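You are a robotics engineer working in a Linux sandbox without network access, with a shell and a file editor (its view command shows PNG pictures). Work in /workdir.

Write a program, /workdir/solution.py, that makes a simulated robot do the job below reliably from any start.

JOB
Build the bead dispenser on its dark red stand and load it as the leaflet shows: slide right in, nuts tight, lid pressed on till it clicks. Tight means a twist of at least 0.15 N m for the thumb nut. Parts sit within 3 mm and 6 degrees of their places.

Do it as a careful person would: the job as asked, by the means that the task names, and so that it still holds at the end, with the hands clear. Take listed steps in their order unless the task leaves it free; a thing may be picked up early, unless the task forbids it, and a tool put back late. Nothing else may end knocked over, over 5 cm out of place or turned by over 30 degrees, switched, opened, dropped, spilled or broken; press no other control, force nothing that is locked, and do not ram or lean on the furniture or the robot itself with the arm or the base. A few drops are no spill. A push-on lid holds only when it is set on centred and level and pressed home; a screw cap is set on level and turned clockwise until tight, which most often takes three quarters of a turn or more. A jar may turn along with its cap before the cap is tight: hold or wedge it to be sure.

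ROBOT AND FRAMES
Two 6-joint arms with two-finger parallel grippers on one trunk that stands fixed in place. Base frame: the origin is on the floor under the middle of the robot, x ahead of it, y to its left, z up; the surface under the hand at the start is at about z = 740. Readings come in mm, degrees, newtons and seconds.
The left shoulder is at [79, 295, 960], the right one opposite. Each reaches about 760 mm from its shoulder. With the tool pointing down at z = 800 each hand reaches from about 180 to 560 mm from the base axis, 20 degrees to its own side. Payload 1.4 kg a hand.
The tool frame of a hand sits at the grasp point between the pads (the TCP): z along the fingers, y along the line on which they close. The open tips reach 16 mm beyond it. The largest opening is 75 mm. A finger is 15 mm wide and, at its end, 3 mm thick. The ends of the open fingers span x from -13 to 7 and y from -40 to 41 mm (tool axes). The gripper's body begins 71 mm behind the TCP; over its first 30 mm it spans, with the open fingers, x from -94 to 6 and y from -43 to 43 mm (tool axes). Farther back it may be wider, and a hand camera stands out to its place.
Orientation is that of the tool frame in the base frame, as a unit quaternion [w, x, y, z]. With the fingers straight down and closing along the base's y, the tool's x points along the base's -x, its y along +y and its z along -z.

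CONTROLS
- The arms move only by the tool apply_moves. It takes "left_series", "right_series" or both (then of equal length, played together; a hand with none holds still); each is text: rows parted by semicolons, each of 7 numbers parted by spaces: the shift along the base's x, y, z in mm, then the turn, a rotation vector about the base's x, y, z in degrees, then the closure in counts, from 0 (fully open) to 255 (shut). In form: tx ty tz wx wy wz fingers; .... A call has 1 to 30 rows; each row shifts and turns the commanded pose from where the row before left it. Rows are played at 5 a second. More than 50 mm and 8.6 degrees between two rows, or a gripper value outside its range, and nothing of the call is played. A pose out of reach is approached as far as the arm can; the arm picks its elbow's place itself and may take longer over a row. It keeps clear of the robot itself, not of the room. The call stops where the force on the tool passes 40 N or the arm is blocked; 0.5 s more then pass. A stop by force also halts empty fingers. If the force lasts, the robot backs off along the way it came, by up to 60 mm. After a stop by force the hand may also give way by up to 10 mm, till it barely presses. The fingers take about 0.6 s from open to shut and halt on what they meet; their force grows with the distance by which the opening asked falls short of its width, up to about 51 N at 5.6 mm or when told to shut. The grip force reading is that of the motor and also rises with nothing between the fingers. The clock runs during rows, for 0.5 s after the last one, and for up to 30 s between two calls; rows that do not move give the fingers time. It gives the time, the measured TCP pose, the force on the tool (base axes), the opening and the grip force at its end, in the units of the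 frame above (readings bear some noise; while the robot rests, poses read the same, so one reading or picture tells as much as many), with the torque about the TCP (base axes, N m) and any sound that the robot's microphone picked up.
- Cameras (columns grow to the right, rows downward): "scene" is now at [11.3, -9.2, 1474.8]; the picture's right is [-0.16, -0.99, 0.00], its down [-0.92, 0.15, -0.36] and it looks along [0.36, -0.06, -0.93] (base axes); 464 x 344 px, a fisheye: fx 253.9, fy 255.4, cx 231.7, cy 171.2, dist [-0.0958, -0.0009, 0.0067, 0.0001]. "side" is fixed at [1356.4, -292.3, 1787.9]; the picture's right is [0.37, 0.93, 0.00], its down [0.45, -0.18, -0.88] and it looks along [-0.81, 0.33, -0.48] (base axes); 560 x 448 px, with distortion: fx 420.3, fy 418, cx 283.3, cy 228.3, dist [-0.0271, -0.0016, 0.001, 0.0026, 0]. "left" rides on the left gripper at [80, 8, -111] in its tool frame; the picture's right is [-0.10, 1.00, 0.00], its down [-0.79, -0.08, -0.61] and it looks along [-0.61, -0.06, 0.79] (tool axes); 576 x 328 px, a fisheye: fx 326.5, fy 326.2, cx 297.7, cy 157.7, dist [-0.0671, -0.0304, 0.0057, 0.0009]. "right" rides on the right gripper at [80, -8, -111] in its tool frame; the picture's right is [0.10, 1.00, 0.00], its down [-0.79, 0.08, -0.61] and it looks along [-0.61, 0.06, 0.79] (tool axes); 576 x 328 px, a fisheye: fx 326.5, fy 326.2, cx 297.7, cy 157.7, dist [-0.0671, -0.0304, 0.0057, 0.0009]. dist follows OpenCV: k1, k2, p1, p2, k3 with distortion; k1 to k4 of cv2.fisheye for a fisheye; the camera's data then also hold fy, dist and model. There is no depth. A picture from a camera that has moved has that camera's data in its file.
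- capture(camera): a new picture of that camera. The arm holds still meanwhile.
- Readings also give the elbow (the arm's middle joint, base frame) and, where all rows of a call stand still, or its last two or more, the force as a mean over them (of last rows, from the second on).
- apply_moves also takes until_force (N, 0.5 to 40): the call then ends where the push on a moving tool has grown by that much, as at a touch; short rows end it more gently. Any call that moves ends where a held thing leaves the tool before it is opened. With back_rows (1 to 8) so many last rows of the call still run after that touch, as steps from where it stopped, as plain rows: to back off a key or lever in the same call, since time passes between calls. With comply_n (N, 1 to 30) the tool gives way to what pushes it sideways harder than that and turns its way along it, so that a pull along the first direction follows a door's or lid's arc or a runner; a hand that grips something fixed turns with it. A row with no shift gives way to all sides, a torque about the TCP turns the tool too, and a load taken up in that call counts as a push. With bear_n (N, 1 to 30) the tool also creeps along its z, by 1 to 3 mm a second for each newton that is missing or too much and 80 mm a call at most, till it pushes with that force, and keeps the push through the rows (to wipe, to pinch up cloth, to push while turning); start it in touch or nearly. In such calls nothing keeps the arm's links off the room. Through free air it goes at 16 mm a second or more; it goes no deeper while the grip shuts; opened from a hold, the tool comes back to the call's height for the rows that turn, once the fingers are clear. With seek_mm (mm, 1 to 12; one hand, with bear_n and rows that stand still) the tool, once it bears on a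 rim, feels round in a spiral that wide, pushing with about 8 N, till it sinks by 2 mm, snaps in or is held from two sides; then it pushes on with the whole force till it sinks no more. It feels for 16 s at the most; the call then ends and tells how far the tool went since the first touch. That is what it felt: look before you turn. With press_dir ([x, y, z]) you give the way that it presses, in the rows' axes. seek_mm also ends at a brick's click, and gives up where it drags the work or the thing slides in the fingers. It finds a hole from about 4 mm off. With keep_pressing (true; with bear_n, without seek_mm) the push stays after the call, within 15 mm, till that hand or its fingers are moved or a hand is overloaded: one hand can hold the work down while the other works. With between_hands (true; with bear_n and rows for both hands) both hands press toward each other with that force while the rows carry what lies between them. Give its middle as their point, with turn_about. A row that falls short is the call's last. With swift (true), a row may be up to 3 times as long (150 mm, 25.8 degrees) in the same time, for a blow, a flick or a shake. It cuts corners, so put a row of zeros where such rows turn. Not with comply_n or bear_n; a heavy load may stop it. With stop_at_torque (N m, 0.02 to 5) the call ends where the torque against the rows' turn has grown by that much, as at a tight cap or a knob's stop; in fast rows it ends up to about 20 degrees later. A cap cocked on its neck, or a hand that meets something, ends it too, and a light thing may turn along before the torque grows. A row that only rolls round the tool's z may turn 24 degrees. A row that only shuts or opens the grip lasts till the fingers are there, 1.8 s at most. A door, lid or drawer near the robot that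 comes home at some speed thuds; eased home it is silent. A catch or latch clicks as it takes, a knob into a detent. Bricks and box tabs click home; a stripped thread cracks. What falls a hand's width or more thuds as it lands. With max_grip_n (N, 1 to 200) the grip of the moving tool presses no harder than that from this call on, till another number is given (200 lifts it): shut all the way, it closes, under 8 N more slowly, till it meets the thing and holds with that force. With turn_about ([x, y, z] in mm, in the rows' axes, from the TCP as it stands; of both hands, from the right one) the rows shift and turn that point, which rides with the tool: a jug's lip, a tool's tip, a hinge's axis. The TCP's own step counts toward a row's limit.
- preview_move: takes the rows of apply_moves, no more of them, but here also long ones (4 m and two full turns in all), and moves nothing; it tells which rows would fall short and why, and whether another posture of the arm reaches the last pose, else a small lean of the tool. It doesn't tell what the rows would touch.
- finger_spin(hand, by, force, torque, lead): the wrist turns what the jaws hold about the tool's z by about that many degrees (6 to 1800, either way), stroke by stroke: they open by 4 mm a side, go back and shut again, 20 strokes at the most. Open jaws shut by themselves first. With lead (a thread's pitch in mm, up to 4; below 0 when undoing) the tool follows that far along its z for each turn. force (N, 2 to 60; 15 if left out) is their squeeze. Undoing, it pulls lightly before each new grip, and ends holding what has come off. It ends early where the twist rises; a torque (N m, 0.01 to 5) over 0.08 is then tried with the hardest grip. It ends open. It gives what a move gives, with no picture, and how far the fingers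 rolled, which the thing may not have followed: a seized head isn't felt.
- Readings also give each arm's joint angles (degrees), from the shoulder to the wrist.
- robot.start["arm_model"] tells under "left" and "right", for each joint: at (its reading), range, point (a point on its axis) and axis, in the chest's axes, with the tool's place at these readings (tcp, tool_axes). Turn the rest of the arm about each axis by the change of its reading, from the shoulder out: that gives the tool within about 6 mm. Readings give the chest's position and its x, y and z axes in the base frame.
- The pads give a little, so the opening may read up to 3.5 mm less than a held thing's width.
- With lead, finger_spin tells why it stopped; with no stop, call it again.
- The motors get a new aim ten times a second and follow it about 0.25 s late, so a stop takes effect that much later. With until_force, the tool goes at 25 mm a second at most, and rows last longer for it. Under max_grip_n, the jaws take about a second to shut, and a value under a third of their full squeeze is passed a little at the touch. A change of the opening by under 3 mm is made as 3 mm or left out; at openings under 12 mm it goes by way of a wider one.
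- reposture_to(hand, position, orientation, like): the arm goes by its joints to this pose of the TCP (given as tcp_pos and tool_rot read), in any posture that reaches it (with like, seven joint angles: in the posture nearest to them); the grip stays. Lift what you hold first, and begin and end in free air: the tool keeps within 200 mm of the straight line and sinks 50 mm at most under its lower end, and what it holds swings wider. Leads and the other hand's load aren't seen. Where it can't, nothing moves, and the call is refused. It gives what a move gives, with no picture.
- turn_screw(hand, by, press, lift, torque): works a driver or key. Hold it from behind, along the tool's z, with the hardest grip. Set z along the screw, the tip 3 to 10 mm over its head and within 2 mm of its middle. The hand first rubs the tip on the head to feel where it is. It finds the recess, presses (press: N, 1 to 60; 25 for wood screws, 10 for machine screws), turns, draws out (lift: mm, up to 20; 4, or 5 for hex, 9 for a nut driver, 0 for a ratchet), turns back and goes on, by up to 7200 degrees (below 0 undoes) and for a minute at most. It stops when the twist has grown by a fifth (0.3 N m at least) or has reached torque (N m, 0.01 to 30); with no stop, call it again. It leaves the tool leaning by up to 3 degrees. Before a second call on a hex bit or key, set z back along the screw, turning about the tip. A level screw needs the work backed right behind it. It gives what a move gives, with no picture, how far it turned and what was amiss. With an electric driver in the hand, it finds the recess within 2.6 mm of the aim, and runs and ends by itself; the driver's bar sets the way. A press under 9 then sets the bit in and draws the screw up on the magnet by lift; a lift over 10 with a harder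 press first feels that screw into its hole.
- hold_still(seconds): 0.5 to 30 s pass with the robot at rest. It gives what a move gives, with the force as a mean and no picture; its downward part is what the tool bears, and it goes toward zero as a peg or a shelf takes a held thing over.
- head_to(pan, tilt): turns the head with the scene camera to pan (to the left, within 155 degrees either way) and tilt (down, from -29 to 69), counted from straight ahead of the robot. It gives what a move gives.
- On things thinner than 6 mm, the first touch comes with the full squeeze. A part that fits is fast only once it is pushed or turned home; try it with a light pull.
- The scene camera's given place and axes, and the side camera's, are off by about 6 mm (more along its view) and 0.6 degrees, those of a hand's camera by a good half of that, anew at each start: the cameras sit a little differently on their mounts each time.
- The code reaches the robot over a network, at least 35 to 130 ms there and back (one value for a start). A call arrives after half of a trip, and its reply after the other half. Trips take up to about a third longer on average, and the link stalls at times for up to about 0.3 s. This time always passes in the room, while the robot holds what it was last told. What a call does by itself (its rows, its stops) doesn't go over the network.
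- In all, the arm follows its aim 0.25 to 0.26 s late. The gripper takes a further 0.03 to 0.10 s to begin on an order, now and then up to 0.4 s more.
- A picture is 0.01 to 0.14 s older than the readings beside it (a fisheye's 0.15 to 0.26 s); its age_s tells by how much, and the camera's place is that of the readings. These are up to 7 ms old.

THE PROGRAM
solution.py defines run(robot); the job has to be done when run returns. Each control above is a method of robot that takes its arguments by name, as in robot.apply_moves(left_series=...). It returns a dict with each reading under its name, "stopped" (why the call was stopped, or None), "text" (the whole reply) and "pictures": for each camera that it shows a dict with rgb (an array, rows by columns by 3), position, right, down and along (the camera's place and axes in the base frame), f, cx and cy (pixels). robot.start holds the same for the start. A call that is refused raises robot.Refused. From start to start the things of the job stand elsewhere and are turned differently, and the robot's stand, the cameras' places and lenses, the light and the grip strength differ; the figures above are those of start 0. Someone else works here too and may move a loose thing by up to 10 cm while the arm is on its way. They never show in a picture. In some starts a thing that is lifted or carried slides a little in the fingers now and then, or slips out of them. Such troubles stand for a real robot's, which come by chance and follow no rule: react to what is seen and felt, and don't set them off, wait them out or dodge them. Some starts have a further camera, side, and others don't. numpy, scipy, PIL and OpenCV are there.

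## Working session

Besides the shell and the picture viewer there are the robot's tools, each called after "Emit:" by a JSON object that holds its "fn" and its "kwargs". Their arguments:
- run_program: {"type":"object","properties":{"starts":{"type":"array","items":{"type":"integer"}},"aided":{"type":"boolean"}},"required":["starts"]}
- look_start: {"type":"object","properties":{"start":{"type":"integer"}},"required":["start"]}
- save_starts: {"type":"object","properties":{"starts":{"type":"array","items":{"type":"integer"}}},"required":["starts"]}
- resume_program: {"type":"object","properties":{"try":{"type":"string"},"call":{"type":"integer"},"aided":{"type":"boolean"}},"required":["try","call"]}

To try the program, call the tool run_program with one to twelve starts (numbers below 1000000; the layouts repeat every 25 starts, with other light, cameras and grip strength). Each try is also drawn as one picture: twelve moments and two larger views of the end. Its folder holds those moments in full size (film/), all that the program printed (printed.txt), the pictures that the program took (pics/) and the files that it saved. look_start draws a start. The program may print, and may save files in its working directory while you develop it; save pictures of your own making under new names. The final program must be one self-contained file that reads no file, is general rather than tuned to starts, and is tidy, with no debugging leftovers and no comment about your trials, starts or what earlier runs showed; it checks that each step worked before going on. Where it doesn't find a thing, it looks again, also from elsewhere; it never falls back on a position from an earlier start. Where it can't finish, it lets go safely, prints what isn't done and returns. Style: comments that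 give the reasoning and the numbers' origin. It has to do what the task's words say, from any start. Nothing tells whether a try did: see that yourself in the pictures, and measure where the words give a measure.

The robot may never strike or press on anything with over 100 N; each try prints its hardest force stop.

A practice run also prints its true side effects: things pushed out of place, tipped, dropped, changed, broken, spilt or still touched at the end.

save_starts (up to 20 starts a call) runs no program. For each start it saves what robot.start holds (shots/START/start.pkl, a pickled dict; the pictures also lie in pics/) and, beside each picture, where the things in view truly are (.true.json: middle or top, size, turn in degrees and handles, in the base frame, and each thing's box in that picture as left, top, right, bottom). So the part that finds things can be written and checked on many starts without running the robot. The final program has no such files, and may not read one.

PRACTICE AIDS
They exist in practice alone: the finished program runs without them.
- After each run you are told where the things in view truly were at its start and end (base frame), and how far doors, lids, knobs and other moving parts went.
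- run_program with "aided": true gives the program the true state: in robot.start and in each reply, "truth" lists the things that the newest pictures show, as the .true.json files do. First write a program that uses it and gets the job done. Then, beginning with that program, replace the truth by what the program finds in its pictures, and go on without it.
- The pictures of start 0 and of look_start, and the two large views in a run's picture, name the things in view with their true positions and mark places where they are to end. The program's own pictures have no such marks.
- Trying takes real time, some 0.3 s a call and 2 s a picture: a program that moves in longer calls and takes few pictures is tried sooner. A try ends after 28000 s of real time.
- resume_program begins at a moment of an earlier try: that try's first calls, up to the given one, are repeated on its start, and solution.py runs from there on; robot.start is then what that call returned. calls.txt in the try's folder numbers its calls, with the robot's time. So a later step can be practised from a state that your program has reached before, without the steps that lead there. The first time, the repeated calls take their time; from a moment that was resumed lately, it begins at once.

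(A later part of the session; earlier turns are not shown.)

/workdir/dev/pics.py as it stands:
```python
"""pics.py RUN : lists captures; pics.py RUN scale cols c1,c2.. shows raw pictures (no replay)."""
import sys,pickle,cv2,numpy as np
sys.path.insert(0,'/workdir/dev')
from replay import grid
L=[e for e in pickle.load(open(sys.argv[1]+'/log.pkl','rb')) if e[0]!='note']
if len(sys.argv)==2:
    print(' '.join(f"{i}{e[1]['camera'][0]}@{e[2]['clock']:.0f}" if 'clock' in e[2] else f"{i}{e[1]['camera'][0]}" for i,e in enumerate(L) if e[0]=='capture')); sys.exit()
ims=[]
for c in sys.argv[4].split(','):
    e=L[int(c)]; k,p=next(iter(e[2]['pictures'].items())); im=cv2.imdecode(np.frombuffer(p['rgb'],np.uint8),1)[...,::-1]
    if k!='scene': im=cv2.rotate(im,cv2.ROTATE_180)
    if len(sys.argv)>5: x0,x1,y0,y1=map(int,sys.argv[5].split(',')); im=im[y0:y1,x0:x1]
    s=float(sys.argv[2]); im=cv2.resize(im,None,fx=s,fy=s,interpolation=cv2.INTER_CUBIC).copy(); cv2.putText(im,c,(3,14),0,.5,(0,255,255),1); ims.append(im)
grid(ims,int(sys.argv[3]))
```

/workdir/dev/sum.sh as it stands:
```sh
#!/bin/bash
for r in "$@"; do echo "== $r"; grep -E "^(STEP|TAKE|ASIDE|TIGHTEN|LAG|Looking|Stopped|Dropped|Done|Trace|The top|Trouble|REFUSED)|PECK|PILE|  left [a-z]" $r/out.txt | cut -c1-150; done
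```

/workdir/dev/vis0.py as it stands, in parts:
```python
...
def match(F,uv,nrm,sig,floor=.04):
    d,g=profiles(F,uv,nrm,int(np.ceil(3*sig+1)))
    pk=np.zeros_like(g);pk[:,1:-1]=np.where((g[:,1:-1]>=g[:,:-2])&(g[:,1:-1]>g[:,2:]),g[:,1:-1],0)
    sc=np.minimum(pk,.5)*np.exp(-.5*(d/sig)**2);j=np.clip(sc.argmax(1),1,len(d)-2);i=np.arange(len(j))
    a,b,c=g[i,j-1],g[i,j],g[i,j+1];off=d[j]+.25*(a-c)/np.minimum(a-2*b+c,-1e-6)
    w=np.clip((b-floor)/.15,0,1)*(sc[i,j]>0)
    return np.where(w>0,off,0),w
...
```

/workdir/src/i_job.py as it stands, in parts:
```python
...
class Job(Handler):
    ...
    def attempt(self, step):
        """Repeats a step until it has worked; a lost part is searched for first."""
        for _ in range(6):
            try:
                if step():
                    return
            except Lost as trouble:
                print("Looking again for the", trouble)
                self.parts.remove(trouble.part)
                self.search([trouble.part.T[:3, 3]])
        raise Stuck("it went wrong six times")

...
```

Emit:
{"fn": "run_program", "kwargs": {"starts": [3,0,42,7,16,9], "aided": true}}

```text
start 3: the program ran to its end; ended at 1188 s after 760 calls; force stops 0; side effects: none; picture: runs/018_start3/film.png
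truly, at the start (base frame, mm): dispenser slide middle [402.0, 277.0, 759.0], turned 88.0 degrees; dispenser cover middle [628.0, 183.0, 750.0], turned 76.0 degrees; dispenser tube middle [552.0, -107.0, 781.0], turned 164.0 degrees; catch cup middle [306.0, -82.0, 749.0], turned -45.0 degrees; gumball bead middle [492.0, -2.0, 754.0], turned -109.0 degrees; gumball bead middle [452.0, -139.0, 762.0], turned -141.0 degrees; gumball bead middle [405.0, -196.0, 750.0], turned 139.0 degrees; thumb nut middle [413.0, 54.0, 747.0], turned -170.0 degrees; thumb nut middle [518.0, 218.0, 747.0], turned -85.0 degrees; dispenser lid middle [491.0, -271.0, 746.0], turned 12.0 degrees; capsule cup middle [535.0, -448.0, 754.0], turned -90.0 degrees; capsule cup middle [580.0, -375.0, 754.0], turned -90.0 degrees; puffy flower charm middle [594.0, -535.0, 746.0], turned -60.0 degrees; capsule cup middle [615.0, -450.0, 754.0], turned -90.0 degrees; bead rest middle [470.0, -152.0, 747.0], turned -92.0 degrees; puffy heart charm middle [605.0, -600.0, 746.0], turned -85.0 degrees
truly, at the end (base frame, mm): dispenser slide middle [555.0, 13.0, 819.0], turned -90.0 degrees; dispenser cover middle [555.0, 29.0, 832.0], turned 91.0 degrees; dispenser tube middle [556.0, 29.0, 868.0], turned 166.0 degrees; catch cup middle [480.0, -4.0, 753.0], turned 5.0 degrees; gumball bead middle [556.0, 30.0, 849.0], turned 47.0 degrees; thumb nut middle [527.0, 75.0, 834.0], turned -63.0 degrees; thumb nut middle [583.0, -15.0, 834.0], turned -128.0 degrees; dispenser lid middle [556.0, 29.0, 910.0], turned 12.0 degrees; capsule cup middle [535.0, -448.0, 754.0], turned -90.0 degrees

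start 0: the program ran to its end; ended at 1482 s after 1133 calls; force stops 0; side effects: none; picture: runs/018_start0/film.png
truly, at the start (base frame, mm): dispenser slide middle [442.0, 407.0, 759.0], turned 124.0 degrees; dispenser cover middle [325.0, 229.0, 750.0], turned 39.0 degrees; dispenser tube middle [521.0, -235.0, 781.0], turned -3.0 degrees; catch cup middle [602.0, 75.0, 749.0], turned -167.0 degrees; gumball bead middle [285.0, 23.0, 762.0], turned -120.0 degrees; gumball bead middle [341.0, -69.0, 750.0], turned 127.0 degrees; gumball bead middle [283.0, -83.0, 762.0], turned 18.0 degrees; thumb nut middle [478.0, 250.0, 747.0], turned -168.0 degrees; thumb nut middle [426.0, 177.0, 747.0], turned -3.0 degrees; dispenser lid middle [453.0, -178.0, 746.0], turned -28.0 degrees; bead rest middle [302.0, -35.0, 747.0], turned -93.0 degrees; capsule cup middle [530.0, -325.0, 754.0], turned -90.0 degrees
truly, at the end (base frame, mm): dispenser slide middle [505.0, 62.0, 819.0], turned -90.0 degrees; dispenser cover middle [505.0, 79.0, 832.0], turned 91.0 degrees; dispenser tube middle [506.0, 78.0, 868.0], turned 89.0 degrees; catch cup middle [430.0, 46.0, 754.0], turned -51.0 degrees; gumball bead middle [507.0, 78.0, 850.0], turned -53.0 degrees; gumball bead middle [507.0, 79.0, 810.0], turned 107.0 degrees; gumball bead middle [505.0, 79.0, 830.0], turned 99.0 degrees; thumb nut middle [533.0, 35.0, 834.0], turned 161.0 degrees; thumb nut middle [477.0, 125.0, 834.0], turned -47.0 degrees; dispenser lid middle [506.0, 78.0, 910.0], turned -28.0 degrees; capsule cup middle [485.0, -398.0, 754.0], turned -90.0 degrees

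start 42: the program ran to its end; ended at 974 s after 643 calls; force stops 0; side effects: none; picture: runs/018_start42/film.png
truly, at the start (base frame, mm): dispenser slide middle [443.0, -5.0, 759.0], turned -41.0 degrees; dispenser cover middle [622.0, -198.0, 750.0], turned -134.0 degrees; dispenser tube middle [312.0, -568.0, 781.0], turned -179.0 degrees; catch cup middle [429.0, -471.0, 749.0], turned 89.0 degrees; gumball bead middle [291.0, -412.0, 762.0], turned 145.0 degrees; gumball bead middle [224.0, -370.0, 750.0], turned 89.0 degrees; gumball bead middle [149.0, -507.0, 750.0], turned -72.0 degrees; thumb nut middle [406.0, -145.0, 747.0], turned -140.0 degrees; thumb nut middle [555.0, -362.0, 747.0], turned 136.0 degrees; dispenser lid middle [264.0, -503.0, 746.0], turned -145.0 degrees; bead rest middle [226.0, -445.0, 747.0], turned -135.0 degrees; dispenser leaflet middle [494.0, -642.0, 873.0], turned -139.0 degrees; capsule cup middle [145.0, -675.0, 754.0], turned -135.0 degrees; capsule cup middle [62.0, -695.0, 754.0], turned -135.0 degrees
truly, at the end (base frame, mm): dispenser slide middle [401.0, -383.0, 819.0], turned -135.0 degrees; dispenser cover middle [414.0, -372.0, 832.0], turned -135.0 degrees; dispenser tube middle [414.0, -372.0, 868.0], turned -180.0 degrees; catch cup middle [336.0, -343.0, 753.0], turned -50.0 degrees; gumball bead middle [414.0, -369.0, 810.0], turned 122.0 degrees; gumball bead middle [414.0, -371.0, 849.0], turned -9.0 degrees; gumball bead middle [413.0, -373.0, 830.0], turned -31.0 degrees; thumb nut middle [402.0, -423.0, 834.0], turned -180.0 degrees; thumb nut middle [426.0, -320.0, 834.0], turned 109.0 degrees; dispenser lid middle [414.0, -372.0, 910.0], turned -145.0 degrees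; bead rest middle [226.0, -445.0, 747.0], turned -135.0 degrees; capsule cup middle [145.0, -675.0, 754.0], turned -135.0 degrees; capsule cup middle [62.0, -695.0, 754.0], turned -135.0 degrees; capsule cup middle [117.0, -753.0, 754.0], turned -135.0 degrees; dispenser leaflet middle [494.0, -642.0, 873.0], turned -139.0 degrees; puffy flower charm middle [43.0, -798.0, 746.0], turned -105.0 degrees

start 7: the program ran to its end; ended at 1575 s after 1213 calls; force stops 0; side effects: none; picture: runs/018_start7/film.png
truly, at the start (base frame, mm): dispenser slide middle [521.0, 411.0, 759.0], turned 100.0 degrees; dispenser cover middle [659.0, 350.0, 750.0], turned 105.0 degrees; dispenser tube middle [561.0, -235.0, 781.0], turned 10.0 degrees; catch cup middle [632.0, 2.0, 749.0], turned -97.0 degrees; gumball bead middle [487.0, 57.0, 750.0], turned 97.0 degrees; gumball bead middle [450.0, -8.0, 750.0], turned 1.0 degrees; gumball bead middle [451.0, -76.0, 750.0], turned -139.0 degrees; thumb nut middle [397.0, 242.0, 747.0], turned 141.0 degrees; thumb nut middle [479.0, 241.0, 747.0], turned -159.0 degrees; dispenser lid middle [591.0, -140.0, 746.0], turned 2.0 degrees; capsule cup middle [585.0, -348.0, 754.0], turned -90.0 degrees; bead rest middle [525.0, -55.0, 747.0], turned -90.0 degrees; puffy flower charm middle [644.0, -435.0, 746.0], turned -60.0 degrees; capsule cup middle [630.0, -275.0, 754.0], turned -90.0 degrees
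truly, at the end (base frame, mm): dispenser slide middle [605.0, 112.0, 819.0], turned -90.0 degrees; dispenser cover middle [605.0, 129.0, 832.0], turned 91.0 degrees; dispenser tube middle [606.0, 129.0, 868.0], turned 122.0 degrees; catch cup middle [530.0, 96.0, 753.0], turned -22.0 degrees; gumball bead middle [606.0, 130.0, 830.0], turned -150.0 degrees; gumball bead middle [605.0, 128.0, 810.0], turned -76.0 degrees; gumball bead middle [606.0, 128.0, 850.0], turned -120.0 degrees; thumb nut middle [577.0, 175.0, 834.0], turned 108.0 degrees; thumb nut middle [633.0, 85.0, 834.0], turned 163.0 degrees; dispenser lid middle [606.0, 129.0, 910.0], turned 41.0 degrees

start 16: the program ran to its end; ended at 1099 s after 650 calls; force stops 0; side effects: none; picture: runs/018_start16/film.png
truly, at the start (base frame, mm): dispenser slide middle [376.0, 199.0, 759.0], turned 119.0 degrees; dispenser cover middle [552.0, 350.0, 750.0], turned 15.0 degrees; dispenser tube middle [551.0, -265.0, 781.0], turned -62.0 degrees; catch cup middle [314.0, -45.0, 749.0], turned -28.0 degrees; gumball bead middle [428.0, -82.0, 750.0], turned -164.0 degrees; gumball bead middle [486.0, -151.0, 750.0], turned 61.0 degrees; gumball bead middle [430.0, -227.0, 750.0], turned -135.0 degrees; thumb nut middle [331.0, 57.0, 747.0], turned -148.0 degrees; thumb nut middle [492.0, 167.0, 747.0], turned 170.0 degrees; dispenser lid middle [545.0, -119.0, 746.0], turned 156.0 degrees; bead rest middle [401.0, -166.0, 747.0], turned -102.0 degrees; capsule cup middle [530.0, -375.0, 754.0], turned -90.0 degrees; capsule cup middle [485.0, -448.0, 754.0], turned -90.0 degrees
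truly, at the end (base frame, mm): dispenser slide middle [505.0, 12.0, 819.0], turned -90.0 degrees; dispenser cover middle [504.0, 30.0, 832.0], turned -90.0 degrees; dispenser tube middle [505.0, 30.0, 868.0], turned -63.0 degrees; catch cup middle [429.0, -3.0, 753.0], turned 21.0 degrees; gumball bead middle [506.0, 29.0, 849.0], turned -58.0 degrees; thumb nut middle [533.0, -15.0, 834.0], turned 175.0 degrees; thumb nut middle [477.0, 75.0, 834.0], turned -100.0 degrees; dispenser lid middle [505.0, 30.0, 910.0], turned 156.0 degrees; capsule cup middle [485.0, -448.0, 754.0], turned -90.0 degrees; puffy flower charm middle [544.0, -535.0, 746.0], turned -60.0 degrees

start 9: the program ran to its end; ended at 1029 s after 712 calls; force stops 0; side effects: none; picture: runs/018_start9/film.png
truly, at the start (base frame, mm): dispenser slide middle [623.0, -14.0, 759.0], turned -27.0 degrees; dispenser cover middle [741.0, -208.0, 750.0], turned 107.0 degrees; dispenser tube middle [395.0, -518.0, 781.0], turned 140.0 degrees; catch cup middle [238.0, -474.0, 749.0], turned -43.0 degrees; gumball bead middle [345.0, -313.0, 750.0], turned -81.0 degrees; gumball bead middle [371.0, -387.0, 762.0], turned 147.0 degrees; gumball bead middle [355.0, -431.0, 764.0], turned -133.0 degrees; thumb nut middle [440.0, -93.0, 747.0], turned 97.0 degrees; thumb nut middle [579.0, -206.0, 747.0], turned -157.0 degrees; dispenser lid middle [490.0, -439.0, 746.0], turned 141.0 degrees; bead rest middle [388.0, -394.0, 747.0], turned -133.0 degrees; capsule cup middle [286.0, -605.0, 754.0], turned -135.0 degrees; capsule cup middle [203.0, -624.0, 754.0], turned -135.0 degrees; capsule cup middle [258.0, -682.0, 754.0], turned -135.0 degrees; dispenser leaflet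 middle [632.0, -580.0, 873.0], turned -137.0 degrees; puffy flower charm middle [184.0, -728.0, 746.0], turned -105.0 degrees
truly, at the end (base frame, mm): dispenser slide middle [543.0, -313.0, 819.0], turned -135.0 degrees; dispenser cover middle [556.0, -300.0, 832.0], turned 45.0 degrees; dispenser tube middle [556.0, -300.0, 868.0], turned 140.0 degrees; catch cup middle [478.0, -271.0, 753.0], turned 5.0 degrees; gumball bead middle [557.0, -302.0, 810.0], turned 32.0 degrees; gumball bead middle [557.0, -301.0, 850.0], turned -125.0 degrees; gumball bead middle [556.0, -299.0, 830.0], turned 36.0 degrees; thumb nut middle [543.0, -352.0, 834.0], turned 55.0 degrees; thumb nut middle [567.0, -249.0, 834.0], turned 168.0 degrees; dispenser lid middle [556.0, -300.0, 910.0], turned 141.0 degrees; capsule cup middle [203.0, -624.0, 754.0], turned -135.0 degrees; capsule cup middle [286.0, -605.0, 754.0], turned -135.0 degrees; capsule cup middle [258.0, -682.0, 754.0], turned -135.0 degrees; puffy flower charm middle [184.0, -728.0, 746.0], turned -105.0 degrees; bead rest middle [389.0, -395.0, 747.0], turned -132.0 degrees; puffy heart charm middle [145.0, -781.0, 746.0], turned -130.0 degrees
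```

```bash
cd /workdir; cat > dev/brief.py <<'E'
"""brief.py RUN.. : one line per step, flags for trouble."""
import sys,re
for run in sys.argv[1:]:
    print('==',run); cur=None; out=[]
    for l in open(run+'/out.txt'):
        w=l.split()
        if not w: continue
        if l.startswith('STEP'): out.append([' '.join(w[1:-1])+':']); continue
        if not out: out.append(['prep:'])
        o=out[-1]
        if l.startswith('TAKE'): o.append(f'{w[2][0]}{w[3]}/{w[4]}')
        elif l.startswith('ASIDE'): o.append('ASIDE')
        elif l.startswith('TIGHTEN'): o.append(f'T({w[1][0]}{w[2]})'); o.append('')
        elif w[0]=='turn': o[-1]=f'{w[2]}t,{w[3]}h'
        elif w[0]=='PECK':
            if o[-1].startswith('peck'): o[-1]='peck%d'%(int(o[-1][4:])+1)
            else: o.append('peck1')
        elif w[0]=='left' and w[1]!='mount': o.append(f'c{w[2]}')
        elif w[0]=='PILE': o.append(f'pile{w[3]}')
        elif w[0]=='low' and o[0]=='lid:':
            f=l.strip().rstrip(']').split()[-1]
            if o[-1].startswith('F'): o[-1]='F'+f
            else: o.append('F'+f)
        elif w[0]=='WIDE': o.append('wide')
        elif w[0]=='LAG': o.append('LAG')
        elif re.match('Looking|Stopped|Done|Trace|The top|Trouble|REFUSED|[A-Za-z]*Error',l): o.append('<'+l.strip().replace('Looking again for the ','')[:70]+'>')
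    print(' | '.join(' '.join(o) for o in out if len(o)>1))
E
python3 dev/brief.py runs/018_*
```

```text
== runs/018_start0
slide: l5.6/-5 peck1 c0.96 | cover: l0.9/0 peck1 c0.8 | nut 1: l7.9/25 peck1 c0.77 T(l35) 6.1t,3h | nut 2: l2.8/0 peck1 c0.77 T(l5) 6.2t,3h | catch cup: l14.8/45 peck1 c0.67 | tube: r8.0/40 peck20 <tube: it didn't go in, and needs a new grip> r8.0/40 peck20 <tube: it didn't go in, and needs a new grip> r8.0/40 peck1 c0.49 | bead 1: l3.5/0 c0.64 | bead 2: l5.3/0 c0.63 | bead 3: l5.5/0 c0.62 | count of the beads: pile0.99 | lid: l9.6/40 F12.8 c0.87 <Done: the dispenser is built and loaded.>
== runs/018_start16
slide: ASIDE l3.4/0 r2.1/0 <slide: it isn't where it was> r2.2/0 peck1 c0.96 | cover: l5.1/25 peck1 c0.8 | nut 1: r8.6/30 peck1 c0.76 T(r45) 6.2t,3h | nut 2: l3.1/0 peck1 c0.84 T(l15) 6.1t,3h | catch cup: r6.9/-20 peck1 c0.75 | tube: r7.2/35 wide peck1 c0.66 | bead 1: r4.8/0 c0.56 | bead 2: r4.8/0 c0.62 | bead 3: r8.3/0 c0.65 | count of the beads: pile0.14 pile0.3 | lid: r9.2/35 F10.9 c0.78 <Done: the dispenser is built and loaded.>
== runs/018_start3
slide: ASIDE l7.5/0 r7.5/35 peck1 c0.92 | cover: l6.1/30 peck1 c0.72 | nut 1: l10.8/40 peck1 c0.72 T(l50) 6.4t,3h | nut 2: l4.7/0 <nut: it isn't where it was> l4.8/0 peck3 c0.81 T(l25) 6.0t,3h | catch cup: ASIDE l20.4/40 r7.0/-15 peck1 c0.8 | tube: l9.4/45 peck2 c0.38 | bead 1: l4.8/0 c0.66 | bead 2: r5.8/0 c0.58 | bead 3: r7.8/0 c0.53 | count of the beads: pile0.6 | lid: r11.6/45 F10.2 c0.76 <Done: the dispenser is built and loaded.>
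== runs/018_start42
slide: r0.0/0 peck1 c0.96 | cover: r6.1/30 peck1 c0.72 | nut 1: r2.8/0 peck1 c0.86 T(r0) 6.1t,3h | nut 2: r3.4/0 peck1 c0.79 T(r0) 6.0t,3h | catch cup: r8.4/-15 peck1 c0.85 | tube: r0.0/0 peck1 c0.69 | bead 1: r3.0/0 c0.75 | bead 2: r5.1/-25 c0.72 | bead 3: r7.1/-25 c0.76 | count of the beads: pile0.78 | lid: r1.6/0 F10.6 c0.71 <Done: the dispenser is built and loaded.>
== runs/018_start7
slide: ASIDE l8.5/0 <slide: the fingers didn't close on it> l12.3/40 peck1 c1.0 | cover: l7.1/35 peck1 c0.76 | nut 1: l11.0/40 peck2 c0.7 T(l50) 6.0t,3h | nut 2: l7.6/25 peck1 c0.9 T(l35) 6.1t,3h | catch cup: r12.3/45 wide peck20 <cup: it didn't go in, and needs a new grip> l9.0/35 peck1 c0.74 | tube: ASIDE r8.8/0 l8.0/35 peck1 c0.5 | bead 1: l4.9/0 c0.46 | bead 2: l5.5/0 c0.4 | bead 3: l7.4/25 c0.5 | count of the beads: pile0.47 | lid: ASIDE r14.3/0 l9.6/40 LAG F15.5 <lid: it didn't click, and needs a new grip> l9.6/40 F10.1 c0.89 <Done: the dispenser is built and loaded.>
== runs/018_start9
slide: r11.1/50 peck1 c0.94 | cover: r43.9/50 peck1 c0.72 | nut 1: r2.9/0 peck1 c0.92 T(r10) 6.2t,3h | nut 2: r12.4/-25 peck5 c0.94 T(r25) 6.1t,3h | catch cup: r6.9/-20 peck1 c0.86 | tube: r4.7/20 wide peck1 c0.71 | bead 1: r3.4/0 c0.67 | bead 2: r5.1/0 c0.71 | bead 3: r5.4/0 c0.71 | count of the beads: pile0.62 | lid: r6.6/25 F10.9 c0.8 <Done: the dispenser is built and loaded.>
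```

```bash
cd /workdir; awk '/STEP tube/{f=1} /STEP bead 1/{f=0} f' runs/018_start0/out.txt | grep -v "     low" | cut -c1-140 | awk 'NR<=42 || /TAKE/{print; c=(/TAKE/?12:0); next} c>0{print; c--}'; python3 dev/pics.py runs/018_start0 | tr ' ' '\n' | grep r | tr '\n' ' ' | cut -c1-600
```

```text
STEP tube 803.8
TAKE tube right 8.0 40 120 [ 537.03 -237.05  740.13]
  refit 0.64 0.79 94 [ 0.28 -2.96 -2.38 -0.05 -0.09  0.  ]
  refit 0.57 0.71 114 [ 0.29 -0.19 -0.26 -0.04 -0.12  0.  ]
  refit 0.53 0.67 125 [-0.28 -0.15 -0.05 -0.04  0.01  0.  ]
  closed 38.6 [0.82 0.12 0.03]
   held 0.48 96 [-0.22 -0.26 -0.19 -0.37  0.02 -0.  ] anchor 0.55 257
   held 0.48 93 [ 0.85 -0.65  0.18 -0.18 -0.38  0.  ] anchor 0.2 11
   held 0.46 94 [-0.5   0.28  0.01  0.02  0.24 -0.  ] anchor 0.0 0
   held 0.47 91 [ 0.27 -0.46 -0.06 -0.16 -0.09  0.  ] anchor 0.58 24
  line [ 0.13 -0.04 -2.53 -0.08 -0.1   0.03] TRUE [1.5 5.1 1.8] tilt 0
   held 0.48 91 [ 0.15  0.29  0.04  0.23 -0.09 -0.  ] anchor 0.2 19
  line [-0.1   0.76 -0.68  0.37 -0.1   0.15] TRUE [2.  4.8 1.6] tilt 1
   held 0.49 92 [ 0.07  0.16  0.06  0.09 -0.05 -0.  ] anchor 0.21 23
  PECK [0. 0.] False at [2.44 2.15 0.05] [-4.8, -5.0, 1.1] TRUE [1.9 5.  0.3] tilt 1
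   held 0.48 91 [-0.15 -0.39 -0.03 -0.3   0.12 -0.  ] anchor 0.1 19
  PECK [0. 0.] True at [ 1.78 -0.24  0.1 ] [1.3, 1.8, 5.1] TRUE [1.5 4.6 0.4] tilt 0
   held 0.48 92 [0.12 0.39 0.13 0.42 0.03 0.  ] anchor 0.32 25
  line [-1.57  0.15 -1.47  0.42  0.27  0.26] TRUE [1.6 5.4 1.8] tilt 1
   held 0.48 92 [-0.1  -0.07 -0.08 -0.12  0.02  0.  ] anchor 0.16 14
  line [-0.5  -0.1   1.21 -0.27  0.18  0.19] TRUE [0.4 4.4 1.5] tilt 1
   held 0.47 92 [ 0.23 -0.19  0.   -0.2  -0.21 -0.  ] anchor 0.4 20
  PECK [-0.23  0.03] False at [2.92 2.23 0.37] [-3.4, -4.9, 0.4] TRUE [0.4 4.2 0.7] tilt 0
   held 0.46 93 [-0.04  0.2   0.02  0.15  0.04  0.  ] anchor 0.45 23
  PECK [-0.23  0.03] True at [0.86 0.62 0.13] [-5.0, -4.2, 1.6] TRUE [0.2 4.5 0.4] tilt 0
   held 0.51 91 [-0.3  -0.18 -0.11 -0.15  0.21 -0.  ] anchor 0.22 17
  line [-0.54  0.35  0.08 -0.03  0.16  0.11] TRUE [0.5 4.8 1.4] tilt 1
   held 0.49 92 [ 0.26  0.1   0.12  0.07 -0.17 -0.  ] anchor 0.19 20
  PECK [-0.73 -0.41] False at [1.38 1.37 0.26] [1.5, 0.2, 6.4] TRUE [0.5 3.8 0.6] tilt 0
   held 0.47 92 [-0.03  0.13 -0.01  0.1   0.03  0.  ] anchor 0.56 23
  PECK [-0.73 -0.41] True at [0.9  1.03 0.57] [3.7, 3.3, 5.4] TRUE [-0.2  4.6  0.9] tilt 1
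   held 0.51 91 [-0.3  -0.26 -0.11 -0.23  0.19 -0.  ] anchor 0.23 16
  line [-0.52  0.37 -0.13 -0.06  0.12  0.1 ] TRUE [0.5 3.8 1.2] tilt 1
   held 0.5 92 [ 0.23  0.11  0.14  0.12 -0.11 -0.  ] anchor 0.49 20
  PECK [-0.73 -0.41] False at [1.6  1.75 0.59] [5.6, 6.1, 4.4] TRUE [0.3 3.9 0.9] tilt 0
   held 0.48 92 [-0.03  0.14  0.03  0.12  0.04  0.  ] anchor 0.63 23
  PECK [-0.73 -0.41] True at [0.44 1.04 0.27] [-0.3, -0.8, 4.1] TRUE [-0.2  4.2  0.6] tilt 1
   held 0.47 93 [ 0.12 -0.3  -0.01 -0.23 -0.09 -0.  ] anchor 0.13 19
  line [ 0.92 -1.2   0.43 -0.55 -0.21 -0.16] TRUE [-0.1  4.9  1.7] tilt 1
   held 0.47 92 [-0.38  0.09 -0.05  0.09  0.3  -0.  ] anchor 0.64 23
  line [-0.62 -0.56 -0.77 -0.35  0.25 -0.14] TRUE [0.4 4.7 1.5] tilt 2
   held 0.5 92 [ 0.23  0.13  0.11  0.1  -0.14  0.  ] anchor 0.46 23
TAKE tube right 8.0 40 120 [ 388.23 -265.59  741.15]
  refit 0.7 0.87 94 [-0.71 -2.16 -1.47 -0.05  0.05 -0.  ]
  refit 0.65 0.81 116 [ 0.18 -0.06 -0.18 -0.05  0.04 -0.  ]
  refit 0.58 0.72 129 [-0.13 -0.44 -0.1  -0.06  0.15 -0.  ]
  closed 37.9 [ 0.83  0.97 -0.28]
   held 0.55 92 [-0.78 -0.51  0.12 -0.36  0.65  0.  ] anchor 0.65 243
   held 0.52 92 [ 0.52  0.47  0.12  0.28 -0.44  0.  ] anchor 0.5 9
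   held 0.49 92 [ 0.87 -0.45  0.05 -0.23 -0.58  0.  ] anchor 0.4 10
   held 0.51 91 [-0.46  0.18 -0.05  0.08  0.29  0.  ] anchor 0.44 24
  line [-1.46  0.71 -0.97  0.12  0.55  0.11] TRUE [-0.1  2.9  2.3] tilt 1
   held 0.46 91 [ 0.58 -0.71 -0.04 -0.4  -0.34 -0.  ] anchor 0.43 23
  line [-0.25 -0.61 -1.31 -0.49 -0.33  0.09] TRUE [0.8 3.5 2. ] tilt 0
   held 0.51 93 [-0.13  0.55  0.1   0.39  0.1   0.  ] anchor 0.53 22
TAKE tube right 8.0 40 120 [ 382.78 -267.93  741.35]
  refit 0.68 0.85 95 [ 1.75 -3.72 -1.89 -0.1   0.06  0.  ]
  refit 0.66 0.82 115 [-0.02  0.85 -0.43  0.04  0.01 -0.  ]
  refit 0.58 0.73 126 [-0.48  0.45 -0.18 -0.03  0.09  0.  ]
  closed 38.6 [ 0.7  -0.08  0.31]
   held 0.55 93 [-1.38 -0.83 -0.05 -0.75  0.97  0.  ] anchor 0.62 242
   held 0.55 92 [-0.19 -0.43 -0.05 -0.24  0.18  0.  ] anchor 0.5 8
   held 0.55 91 [-0.16  0.08  0.01  0.01  0.08  0.  ] anchor 0.18 9
   held 0.51 91 [-0.04 -0.2  -0.06 -0.09  0.04  0.  ] anchor 0.36 22
  line [-0.96 -1.64 -2.37 -0.52  0.05 -0.03] TRUE [-0.2  2.1  1.9] tilt 1
   held 0.54 91 [-0.05  0.15  0.06  0.12  0.04  0.  ] anchor 0.12 13
  line [ 0.29  0.4   0.45  0.02 -0.17  0.26] TRUE [0.1 1.2 1.7] tilt 1
   held 0.5 89 [-0.07  0.4   0.    0.23 -0.01  0.  ] anchor 0.54 30
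13r 15r 17r 25r 31r 33r 467r 469r 471r 474r 476r 478r 484r 488r 495r 501r 508r 513r 521r 527r 531r 539r 545r 550r 557r 563r 570r 573r 580r 586r 591r 598r 604r 609r 617r 623r 629r 637r 643r 650r 658r 664r 671r 676r 683r 689r 693r 699r 701r 703r 705r 708r 711r 713r 715r 721r 727r 734r 740r 747r 755r 762r 769r 774r 781r 787r 794r 801r 807r 814r 817r 825r 831r 835r 842r 848r 853r 858r 865r 871r 875r 880r 888r 894r 901r 907r 914r 920r 924r 930r 938r 944r 948r 954r 956r 958r 960r 962r 965r 967r 969r 975r 978r 986r 996r 
```

```bash
cd /workdir; python3 dev/replay.py runs/018_start0 1.1 2 c474,c476,c484,c495 | cut -c1-10
```

```text
[4, 6, 8, 
```

View /workdir/tmp/m.png

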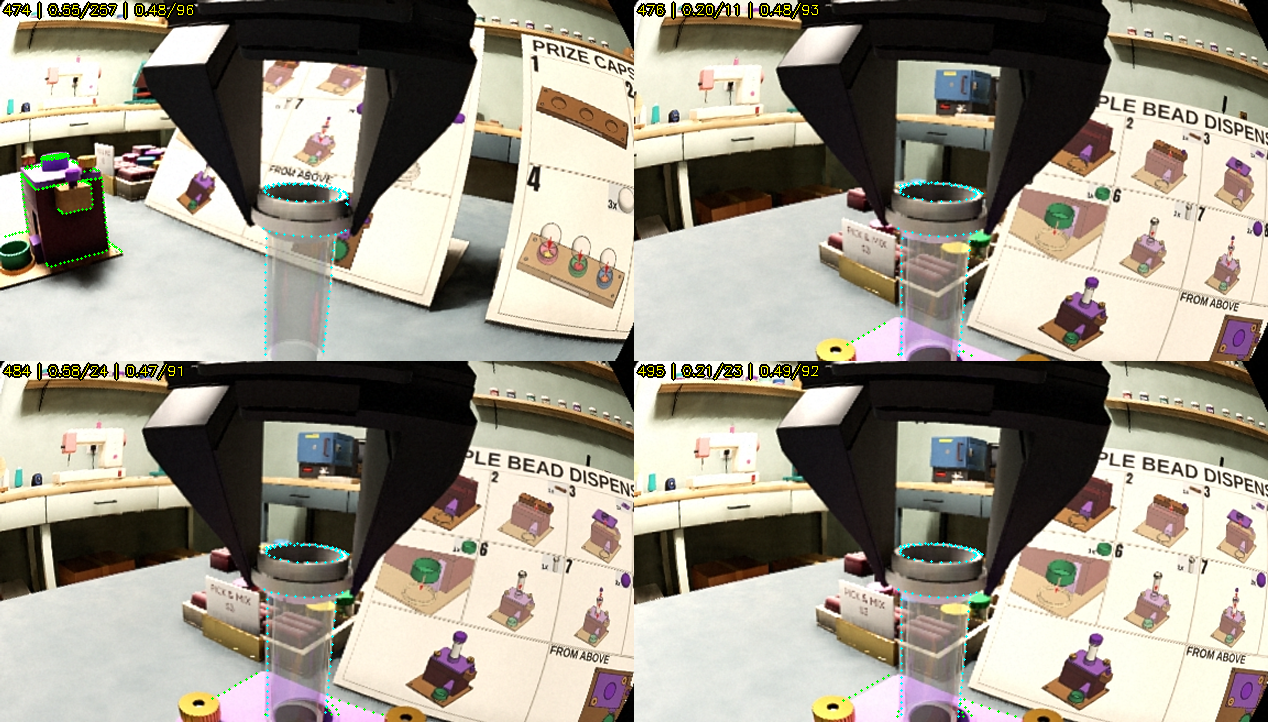

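```bash
cd /workdir; awk '/STEP catch/{f=1} /STEP tube/{f=0} f' runs/018_start7/out.txt | grep -v "     low" | cut -c1-140 | head -24; awk '/STEP lid/{f=1} f' runs/018_start7/out.txt | cut -c1-140 | awk '/ low/{if(n++%3)next} {print}' | head -90; awk '/STEP slide/{f=1} /STEP cover/{f=0} f' runs/018_start7/out.txt | cut -c1-140 | head -12
```

```text
STEP catch cup 818.6
TAKE cup right 12.3 45 140 [646.74   7.34 739.92]
  refit 0.81 0.81 85 [ 0.94  1.31  0.08  0.21 -0.03  0.  ]
  refit 0.72 0.72 84 [-0.69  0.92 -0.29 -0.07  0.03  0.  ]
  refit 0.64 0.56 83 [-0.03 -0.19 -0.02 -0.06  0.16  0.  ]
  closed 43.2 [-0.32  0.01  0.32]
   WIDE 0.26 0.69 [-1.62  0.03  6.17  1.2   0.74  0.  ]
   held 0.69 58 [-1.62  0.03  6.17  1.2   0.74  0.  ] anchor 0.56 154
   held 0.7 58 [ 0.01 -0.24 -0.08 -0.18  0.19 -0.  ] anchor 0.76 147
   held 0.74 57 [ 0.32 -0.46  0.23 -0.39 -1.12  0.  ] anchor 0.79 138
   held 0.67 57 [-0.    0.05  0.03 -0.3  -0.01 -0.  ] anchor 0.89 104
  line [ 1.65 -1.42  0.57  0.03 -0.02 -0.33] 
   held 0.68 56 [ 0.04 -0.12 -0.   -0.12 -0.07 -0.  ] anchor 0.86 105
  line [ 2.55  1.09  3.94  0.31 -0.31 -0.21] 
   held 0.72 56 [ 0.03 -0.12  0.01 -0.07  0.02 -0.  ] anchor 0.83 104
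  line [ 0.31 -0.11  0.11 -0.02 -0.04 -0.13] 
   held 0.7 57 [-0.19  0.35  0.04  0.44  0.87  0.  ] anchor 0.88 54
  line [ 0.79  2.46  1.2   0.75  0.71 -0.01] 
   held 0.78 56 [-0.04  0.05 -0.03  0.16  0.2  -0.  ] anchor 0.78 49
  line [ 1.27 -1.62 -1.7   0.06  0.08 -0.09] 
   held 0.74 57 [ 0.06 -0.1  -0.   -0.06 -0.21 -0.  ] anchor 0.85 53
  line [ 0.05  0.49  1.64 -0.29 -0.17 -0.16] 
   held 0.77 57 [-0.03  0.16  0.04  0.03  0.08 -0.  ] anchor 0.79 44
  PECK [0. 0.] False at [-0.78  0.5   0.86] [-10.0, -7.1, 12.3] 
STEP lid 1340.1
ASIDE [378.67   2.33 740.  ]
TAKE lid right 14.3 0 230 [ 599.89 -136.47  738.99]
  refit 0.77 0.77 89 [ 7.9   1.73  0.29  0.01 -0.01  0.  ]
  refit 0.76 0.76 88 [ 0.34 -1.02  0.02 -0.01 -0.02  0.  ]
  refit 0.7 0.7 88 [ 0.04  1.46  0.17 -0.08  0.1   0.  ]
  refit 0.77 0.77 82 [-0.15  1.07 -0.03 -0.15 -0.03  0.  ]
  closed 39.8 [0.84 0.22 1.12]
   held 0.88 52 [-0.23 -0.02  0.22 -0.61 -0.78  0.  ] anchor 0.52 147
   held 0.84 53 [-0.09 -0.15  0.02 -0.29 -0.45  0.  ] anchor 0.94 88
TAKE lid left 9.6 40 45 [377.55   3.38 740.  ]
  refit 0.89 0.89 74 [-1.09  2.    0.94  0.04  0.18 -0.  ]
  refit 0.89 0.89 72 [-0.25 -0.09 -0.15  0.07  0.13 -0.  ]
  refit 0.91 0.91 70 [ 0.04 -0.71  0.01  0.06  0.08 -0.  ]
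  closed 40.6 [ 0.35  0.83 -0.95]
   held 0.86 48 [ 0.07 -0.04  0.06 -0.28 -0.21  0.  ] anchor 0.91 91
LAG [295.05 159.61 -29.88   1.31  -3.7  -60.95] None
   held 0.85 48 [-0.02  0.17 -0.03  0.2   0.34 -0.  ] anchor 0.88 60
   held 0.87 48 [-0.06  0.02 -0.1   0.08  0.21 -0.  ] anchor 0.88 42
  mouth 0.39 91 [-1.19  2.77 -0.21]
   held 0.89 48 [ 0.01 -0.   -0.02  0.   -0.1   0.  ] anchor 0.93 43
  line [ 1.67  0.63  1.13  0.08 -0.35 -0.25] 
   held 0.88 48 [-0.   -0.01  0.   -0.01 -0.01  0.  ] anchor 0.94 47
  line [ 1.36  0.93  0.71  0.22 -0.35 -0.25] 
   held 0.9 48 [-0.01  0.    0.04  0.1   0.11  0.  ] anchor 0.9 56
  line [-0.82  0.9  -2.71  0.2   0.51  0.2 ] 
     low 41.3 [-0.73  0.81  1.06  0.03  0.17  0.3 ] [6.3, -1.9, 1.4]
     low 35.4 [ 1.53 -0.16  6.27 -0.3  -0.76  0.1 ] [4.2, -0.6, 5.5]
     low 29.5 [ 1.51 -0.4  11.18 -0.14 -0.43  0.2 ] [-7.3, 2.0, 3.2]
     low 23.6 [ 2.61 -1.25 16.28 -0.35 -0.9  -0.12] [-3.1, 0.4, 8.3]
     low 17.7 [ 2.77 -1.08 20.98 -0.37 -1.   -0.13] [-6.5, 1.9, 9.6]
     low 11.8 [ 3.43 -0.65 25.99 -0.51 -1.35  0.02] [-0.2, -0.2, 15.0]
     low 5.9 [ 3.16 -1.1  31.   -0.28 -0.91  0.04] [-5.1, 1.9, 13.3]
   held 0.88 48 [-0.05  0.05  0.03  0.08  0.41 -0.  ] anchor 0.89 49
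  line [ 0.37 -0.62  0.39  0.11  0.68 -0.03] 
     low 42.5 [-0.99  0.27  1.4   0.11  0.66  0.15] [4.4, -1.6, 0.6]
     low 36.7 [ 1.51 -0.38  5.2  -0.09 -0.44 -0.14] [-5.8, 1.3, -0.6]
     low 30.9 [ 2.46 -0.61 10.41 -0.37 -1.23 -0.07] [2.9, -0.6, 6.8]
     low 25.1 [ 2.53 -0.87 15.11 -0.3  -0.77 -0.07] [-6.7, 2.6, 5.8]
     low 19.3 [ 2.41 -0.98 20.62 -0.42 -1.09  0.21] [-4.8, 1.5, 7.0]
     low 13.5 [ 3.01 -0.68 25.22 -0.3  -1.25  0.12] [1.4, -1.0, 13.8]
     low 7.7 [ 2.23 -1.14 30.21 -0.37 -1.24  0.01] [0.9, 0.0, 15.5]
   held 0.87 48 [-0.08 -0.    0.03  0.03  0.48 -0.  ] anchor 0.94 43
  line [ 0.73 -0.68  0.59 -0.06  0.58 -0.34] 
     low 44.7 [-2.17  0.34 -0.55  0.08  0.57 -0.16] [6.9, -2.1, 0.9]
     low 38.8 [ 0.07 -0.22  3.39 -0.02  0.22 -0.05] [-6.5, 2.9, -1.9]
     low 33.0 [ 3.18 -1.32  8.54 -0.54 -1.21  0.08] [0.0, -0.3, 6.3]
     low 27.2 [ 3.06 -1.06 13.96 -0.5  -1.21 -0.07] [2.9, -1.9, 8.0]
     low 21.4 [ 2.64 -1.05 18.78 -0.19 -0.9   0.  ] [-4.3, 1.6, 6.2]
     low 15.5 [ 2.48 -0.65 23.91 -0.41 -1.08  0.11] [-4.3, 0.5, 9.0]
     low 9.7 [ 2.4  -0.92 29.04 -0.25 -1.    0.12] [-3.4, 1.2, 10.4]
     low 3.9 [ 2.72 -0.6  33.16 -0.25 -1.    0.06] [-0.5, 0.5, 15.4]
   held 0.85 48 [-0.09  0.05  0.    0.13  0.57 -0.  ] anchor 0.94 43
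  line [ 0.02  0.49  0.91 -0.01  0.36  0.01] 
     low 41.0 [-0.46  0.53  1.41  0.07  0.33 -0.25] [-3.4, 0.5, -0.7]
     low 35.2 [ 2.55 -0.71  7.   -0.3  -1.08 -0.1 ] [1.7, -0.9, 3.4]
     low 29.3 [ 2.06 -1.11 11.67 -0.45 -1.11 -0.03] [-4.5, 2.2, 3.5]
     low 23.5 [ 2.39 -0.67 16.83 -0.22 -0.74  0.19] [-7.5, 3.2, 4.2]
     low 17.6 [ 2.42 -1.08 21.9  -0.36 -1.23  0.06] [-3.0, 1.0, 8.9]
     low 11.7 [ 2.85 -0.6  26.65 -0.37 -0.97  0.08] [-4.7, 1.3, 10.1]
     low 5.9 [ 3.2  -1.12 31.52 -0.32 -0.98  0.02] [-4.9, 1.1, 14.4]
   held 0.82 48 [-0.09  0.02  0.03  0.18  0.5  -0.  ] anchor 0.98 38
  line [ 0.97  0.26  2.53 -0.03  0.21 -0.01] 
   held 0.83 47 [-0.    0.07 -0.    0.1   0.1  -0.  ] anchor 0.91 45
  line [ 0.08  0.39 -0.73  0.2   0.15 -0.04] 
     low 41.3 [ 0.33  0.14  4.11 -0.09 -0.43  0.03] [-4.2, 2.9, -1.0]
     low 35.4 [ 2.36 -0.35  6.11 -0.25 -0.73 -0.05] [0.0, 0.0, 1.1]
     low 29.5 [ 2.75 -0.61 11.23 -0.35 -1.12  0.09] [-0.1, -0.7, 4.6]
     low 23.6 [ 2.75 -1.26 16.33 -0.36 -0.75 -0.05] [1.7, -0.5, 8.4]
     low 17.7 [ 2.77 -1.08 21.34 -0.33 -0.98  0.16] [-4.4, 1.6, 7.1]
     low 11.8 [ 3.11 -0.96 26.24 -0.31 -0.87  0.11] [-5.1, 1.9, 9.8]
     low 5.9 [ 2.53 -0.81 31.25 -0.31 -0.87  0.11] [-5.0, 1.5, 11.8]
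   held 0.9 47 [-0.06 -0.09  0.19 -0.25 -0.03  0.  ] anchor 0.91 229
Looking again for the lid: it didn't click, and needs a new grip
TAKE lid left 9.6 40 75 [379.71 211.8  740.23]
  refit 0.9 0.9 72 [-0.65  3.35  0.6   0.01  0.08  0.  ]
  refit 0.91 0.91 70 [-0.44  0.09 -0.34 -0.06  0.04  0.  ]
  refit 0.86 0.86 69 [-0.73 -0.54 -0.08 -0.01  0.08 -0.  ]
  closed 40.6 [ 1.69 -0.5   0.72]
   held 0.91 50 [-0.02 -0.25  0.03 -0.14 -0.31  0.  ] anchor 0.96 129
   held 0.89 50 [-0.15  0.06 -0.1  -0.03  0.58 -0.  ] anchor 0.91 49
   held 0.89 51 [-0.02  0.05 -0.01  0.09  0.07 -0.  ] anchor 0.92 30
  mouth 0.48 90 [-0.17  2.46  0.04]
   held 0.86 50 [ 0.02 -0.02 -0.03  0.06 -0.27 -0.  ] anchor 0.93 46
  line [ 1.2   1.06 -0.46  0.33 -0.34 -0.2 ] 
   held 0.89 50 [-0.01  0.   -0.01 -0.04 -0.04 -0.  ] anchor 0.94 42
  line [ 1.46  0.64  1.23  0.02 -0.29  0.11] 
   held 0.87 51 [-0.01  0.03  0.02 -0.05  0.05 -0.  ] anchor 0.92 42
  line [ 1.29 -0.09  1.93 -0.15 -0.12  0.09] 
     low 43.9 [-2.16  0.81 -0.84  0.02  0.54  0.19] [1.6, -0.8, 0.4]
STEP slide 136.5
ASIDE [306.17   2.32 740.  ]
TAKE slide left 8.5 0 5 [532.07 414.29 738.69]
  refit 0.41 0.41 45 [-14.58  10.07   4.43  -0.04  -0.03   2.64]
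  refit 0.37 0.37 54 [-0.37  1.72  2.52 -0.07  0.01 -0.04]
  refit 0.29 0.29 50 [-0.08  0.35 -1.06 -0.03  0.    0.07]
  refit 0.28 0.28 48 [ 0.02  0.43 -1.08 -0.03  0.03 -0.02]
  closed 0.0 [ 0.99  0.51 -0.03]
Looking again for the slide: the fingers didn't close on it
TAKE slide left 12.3 40 25 [501.22 505.99 738.88]
  refit 0.81 0.81 41 [-5.03  1.58  1.53 -0.08  0.16 -0.59]
  refit 0.73 0.73 61 [ 0.88  0.06  1.22 -0.27  0.14  0.48]
```

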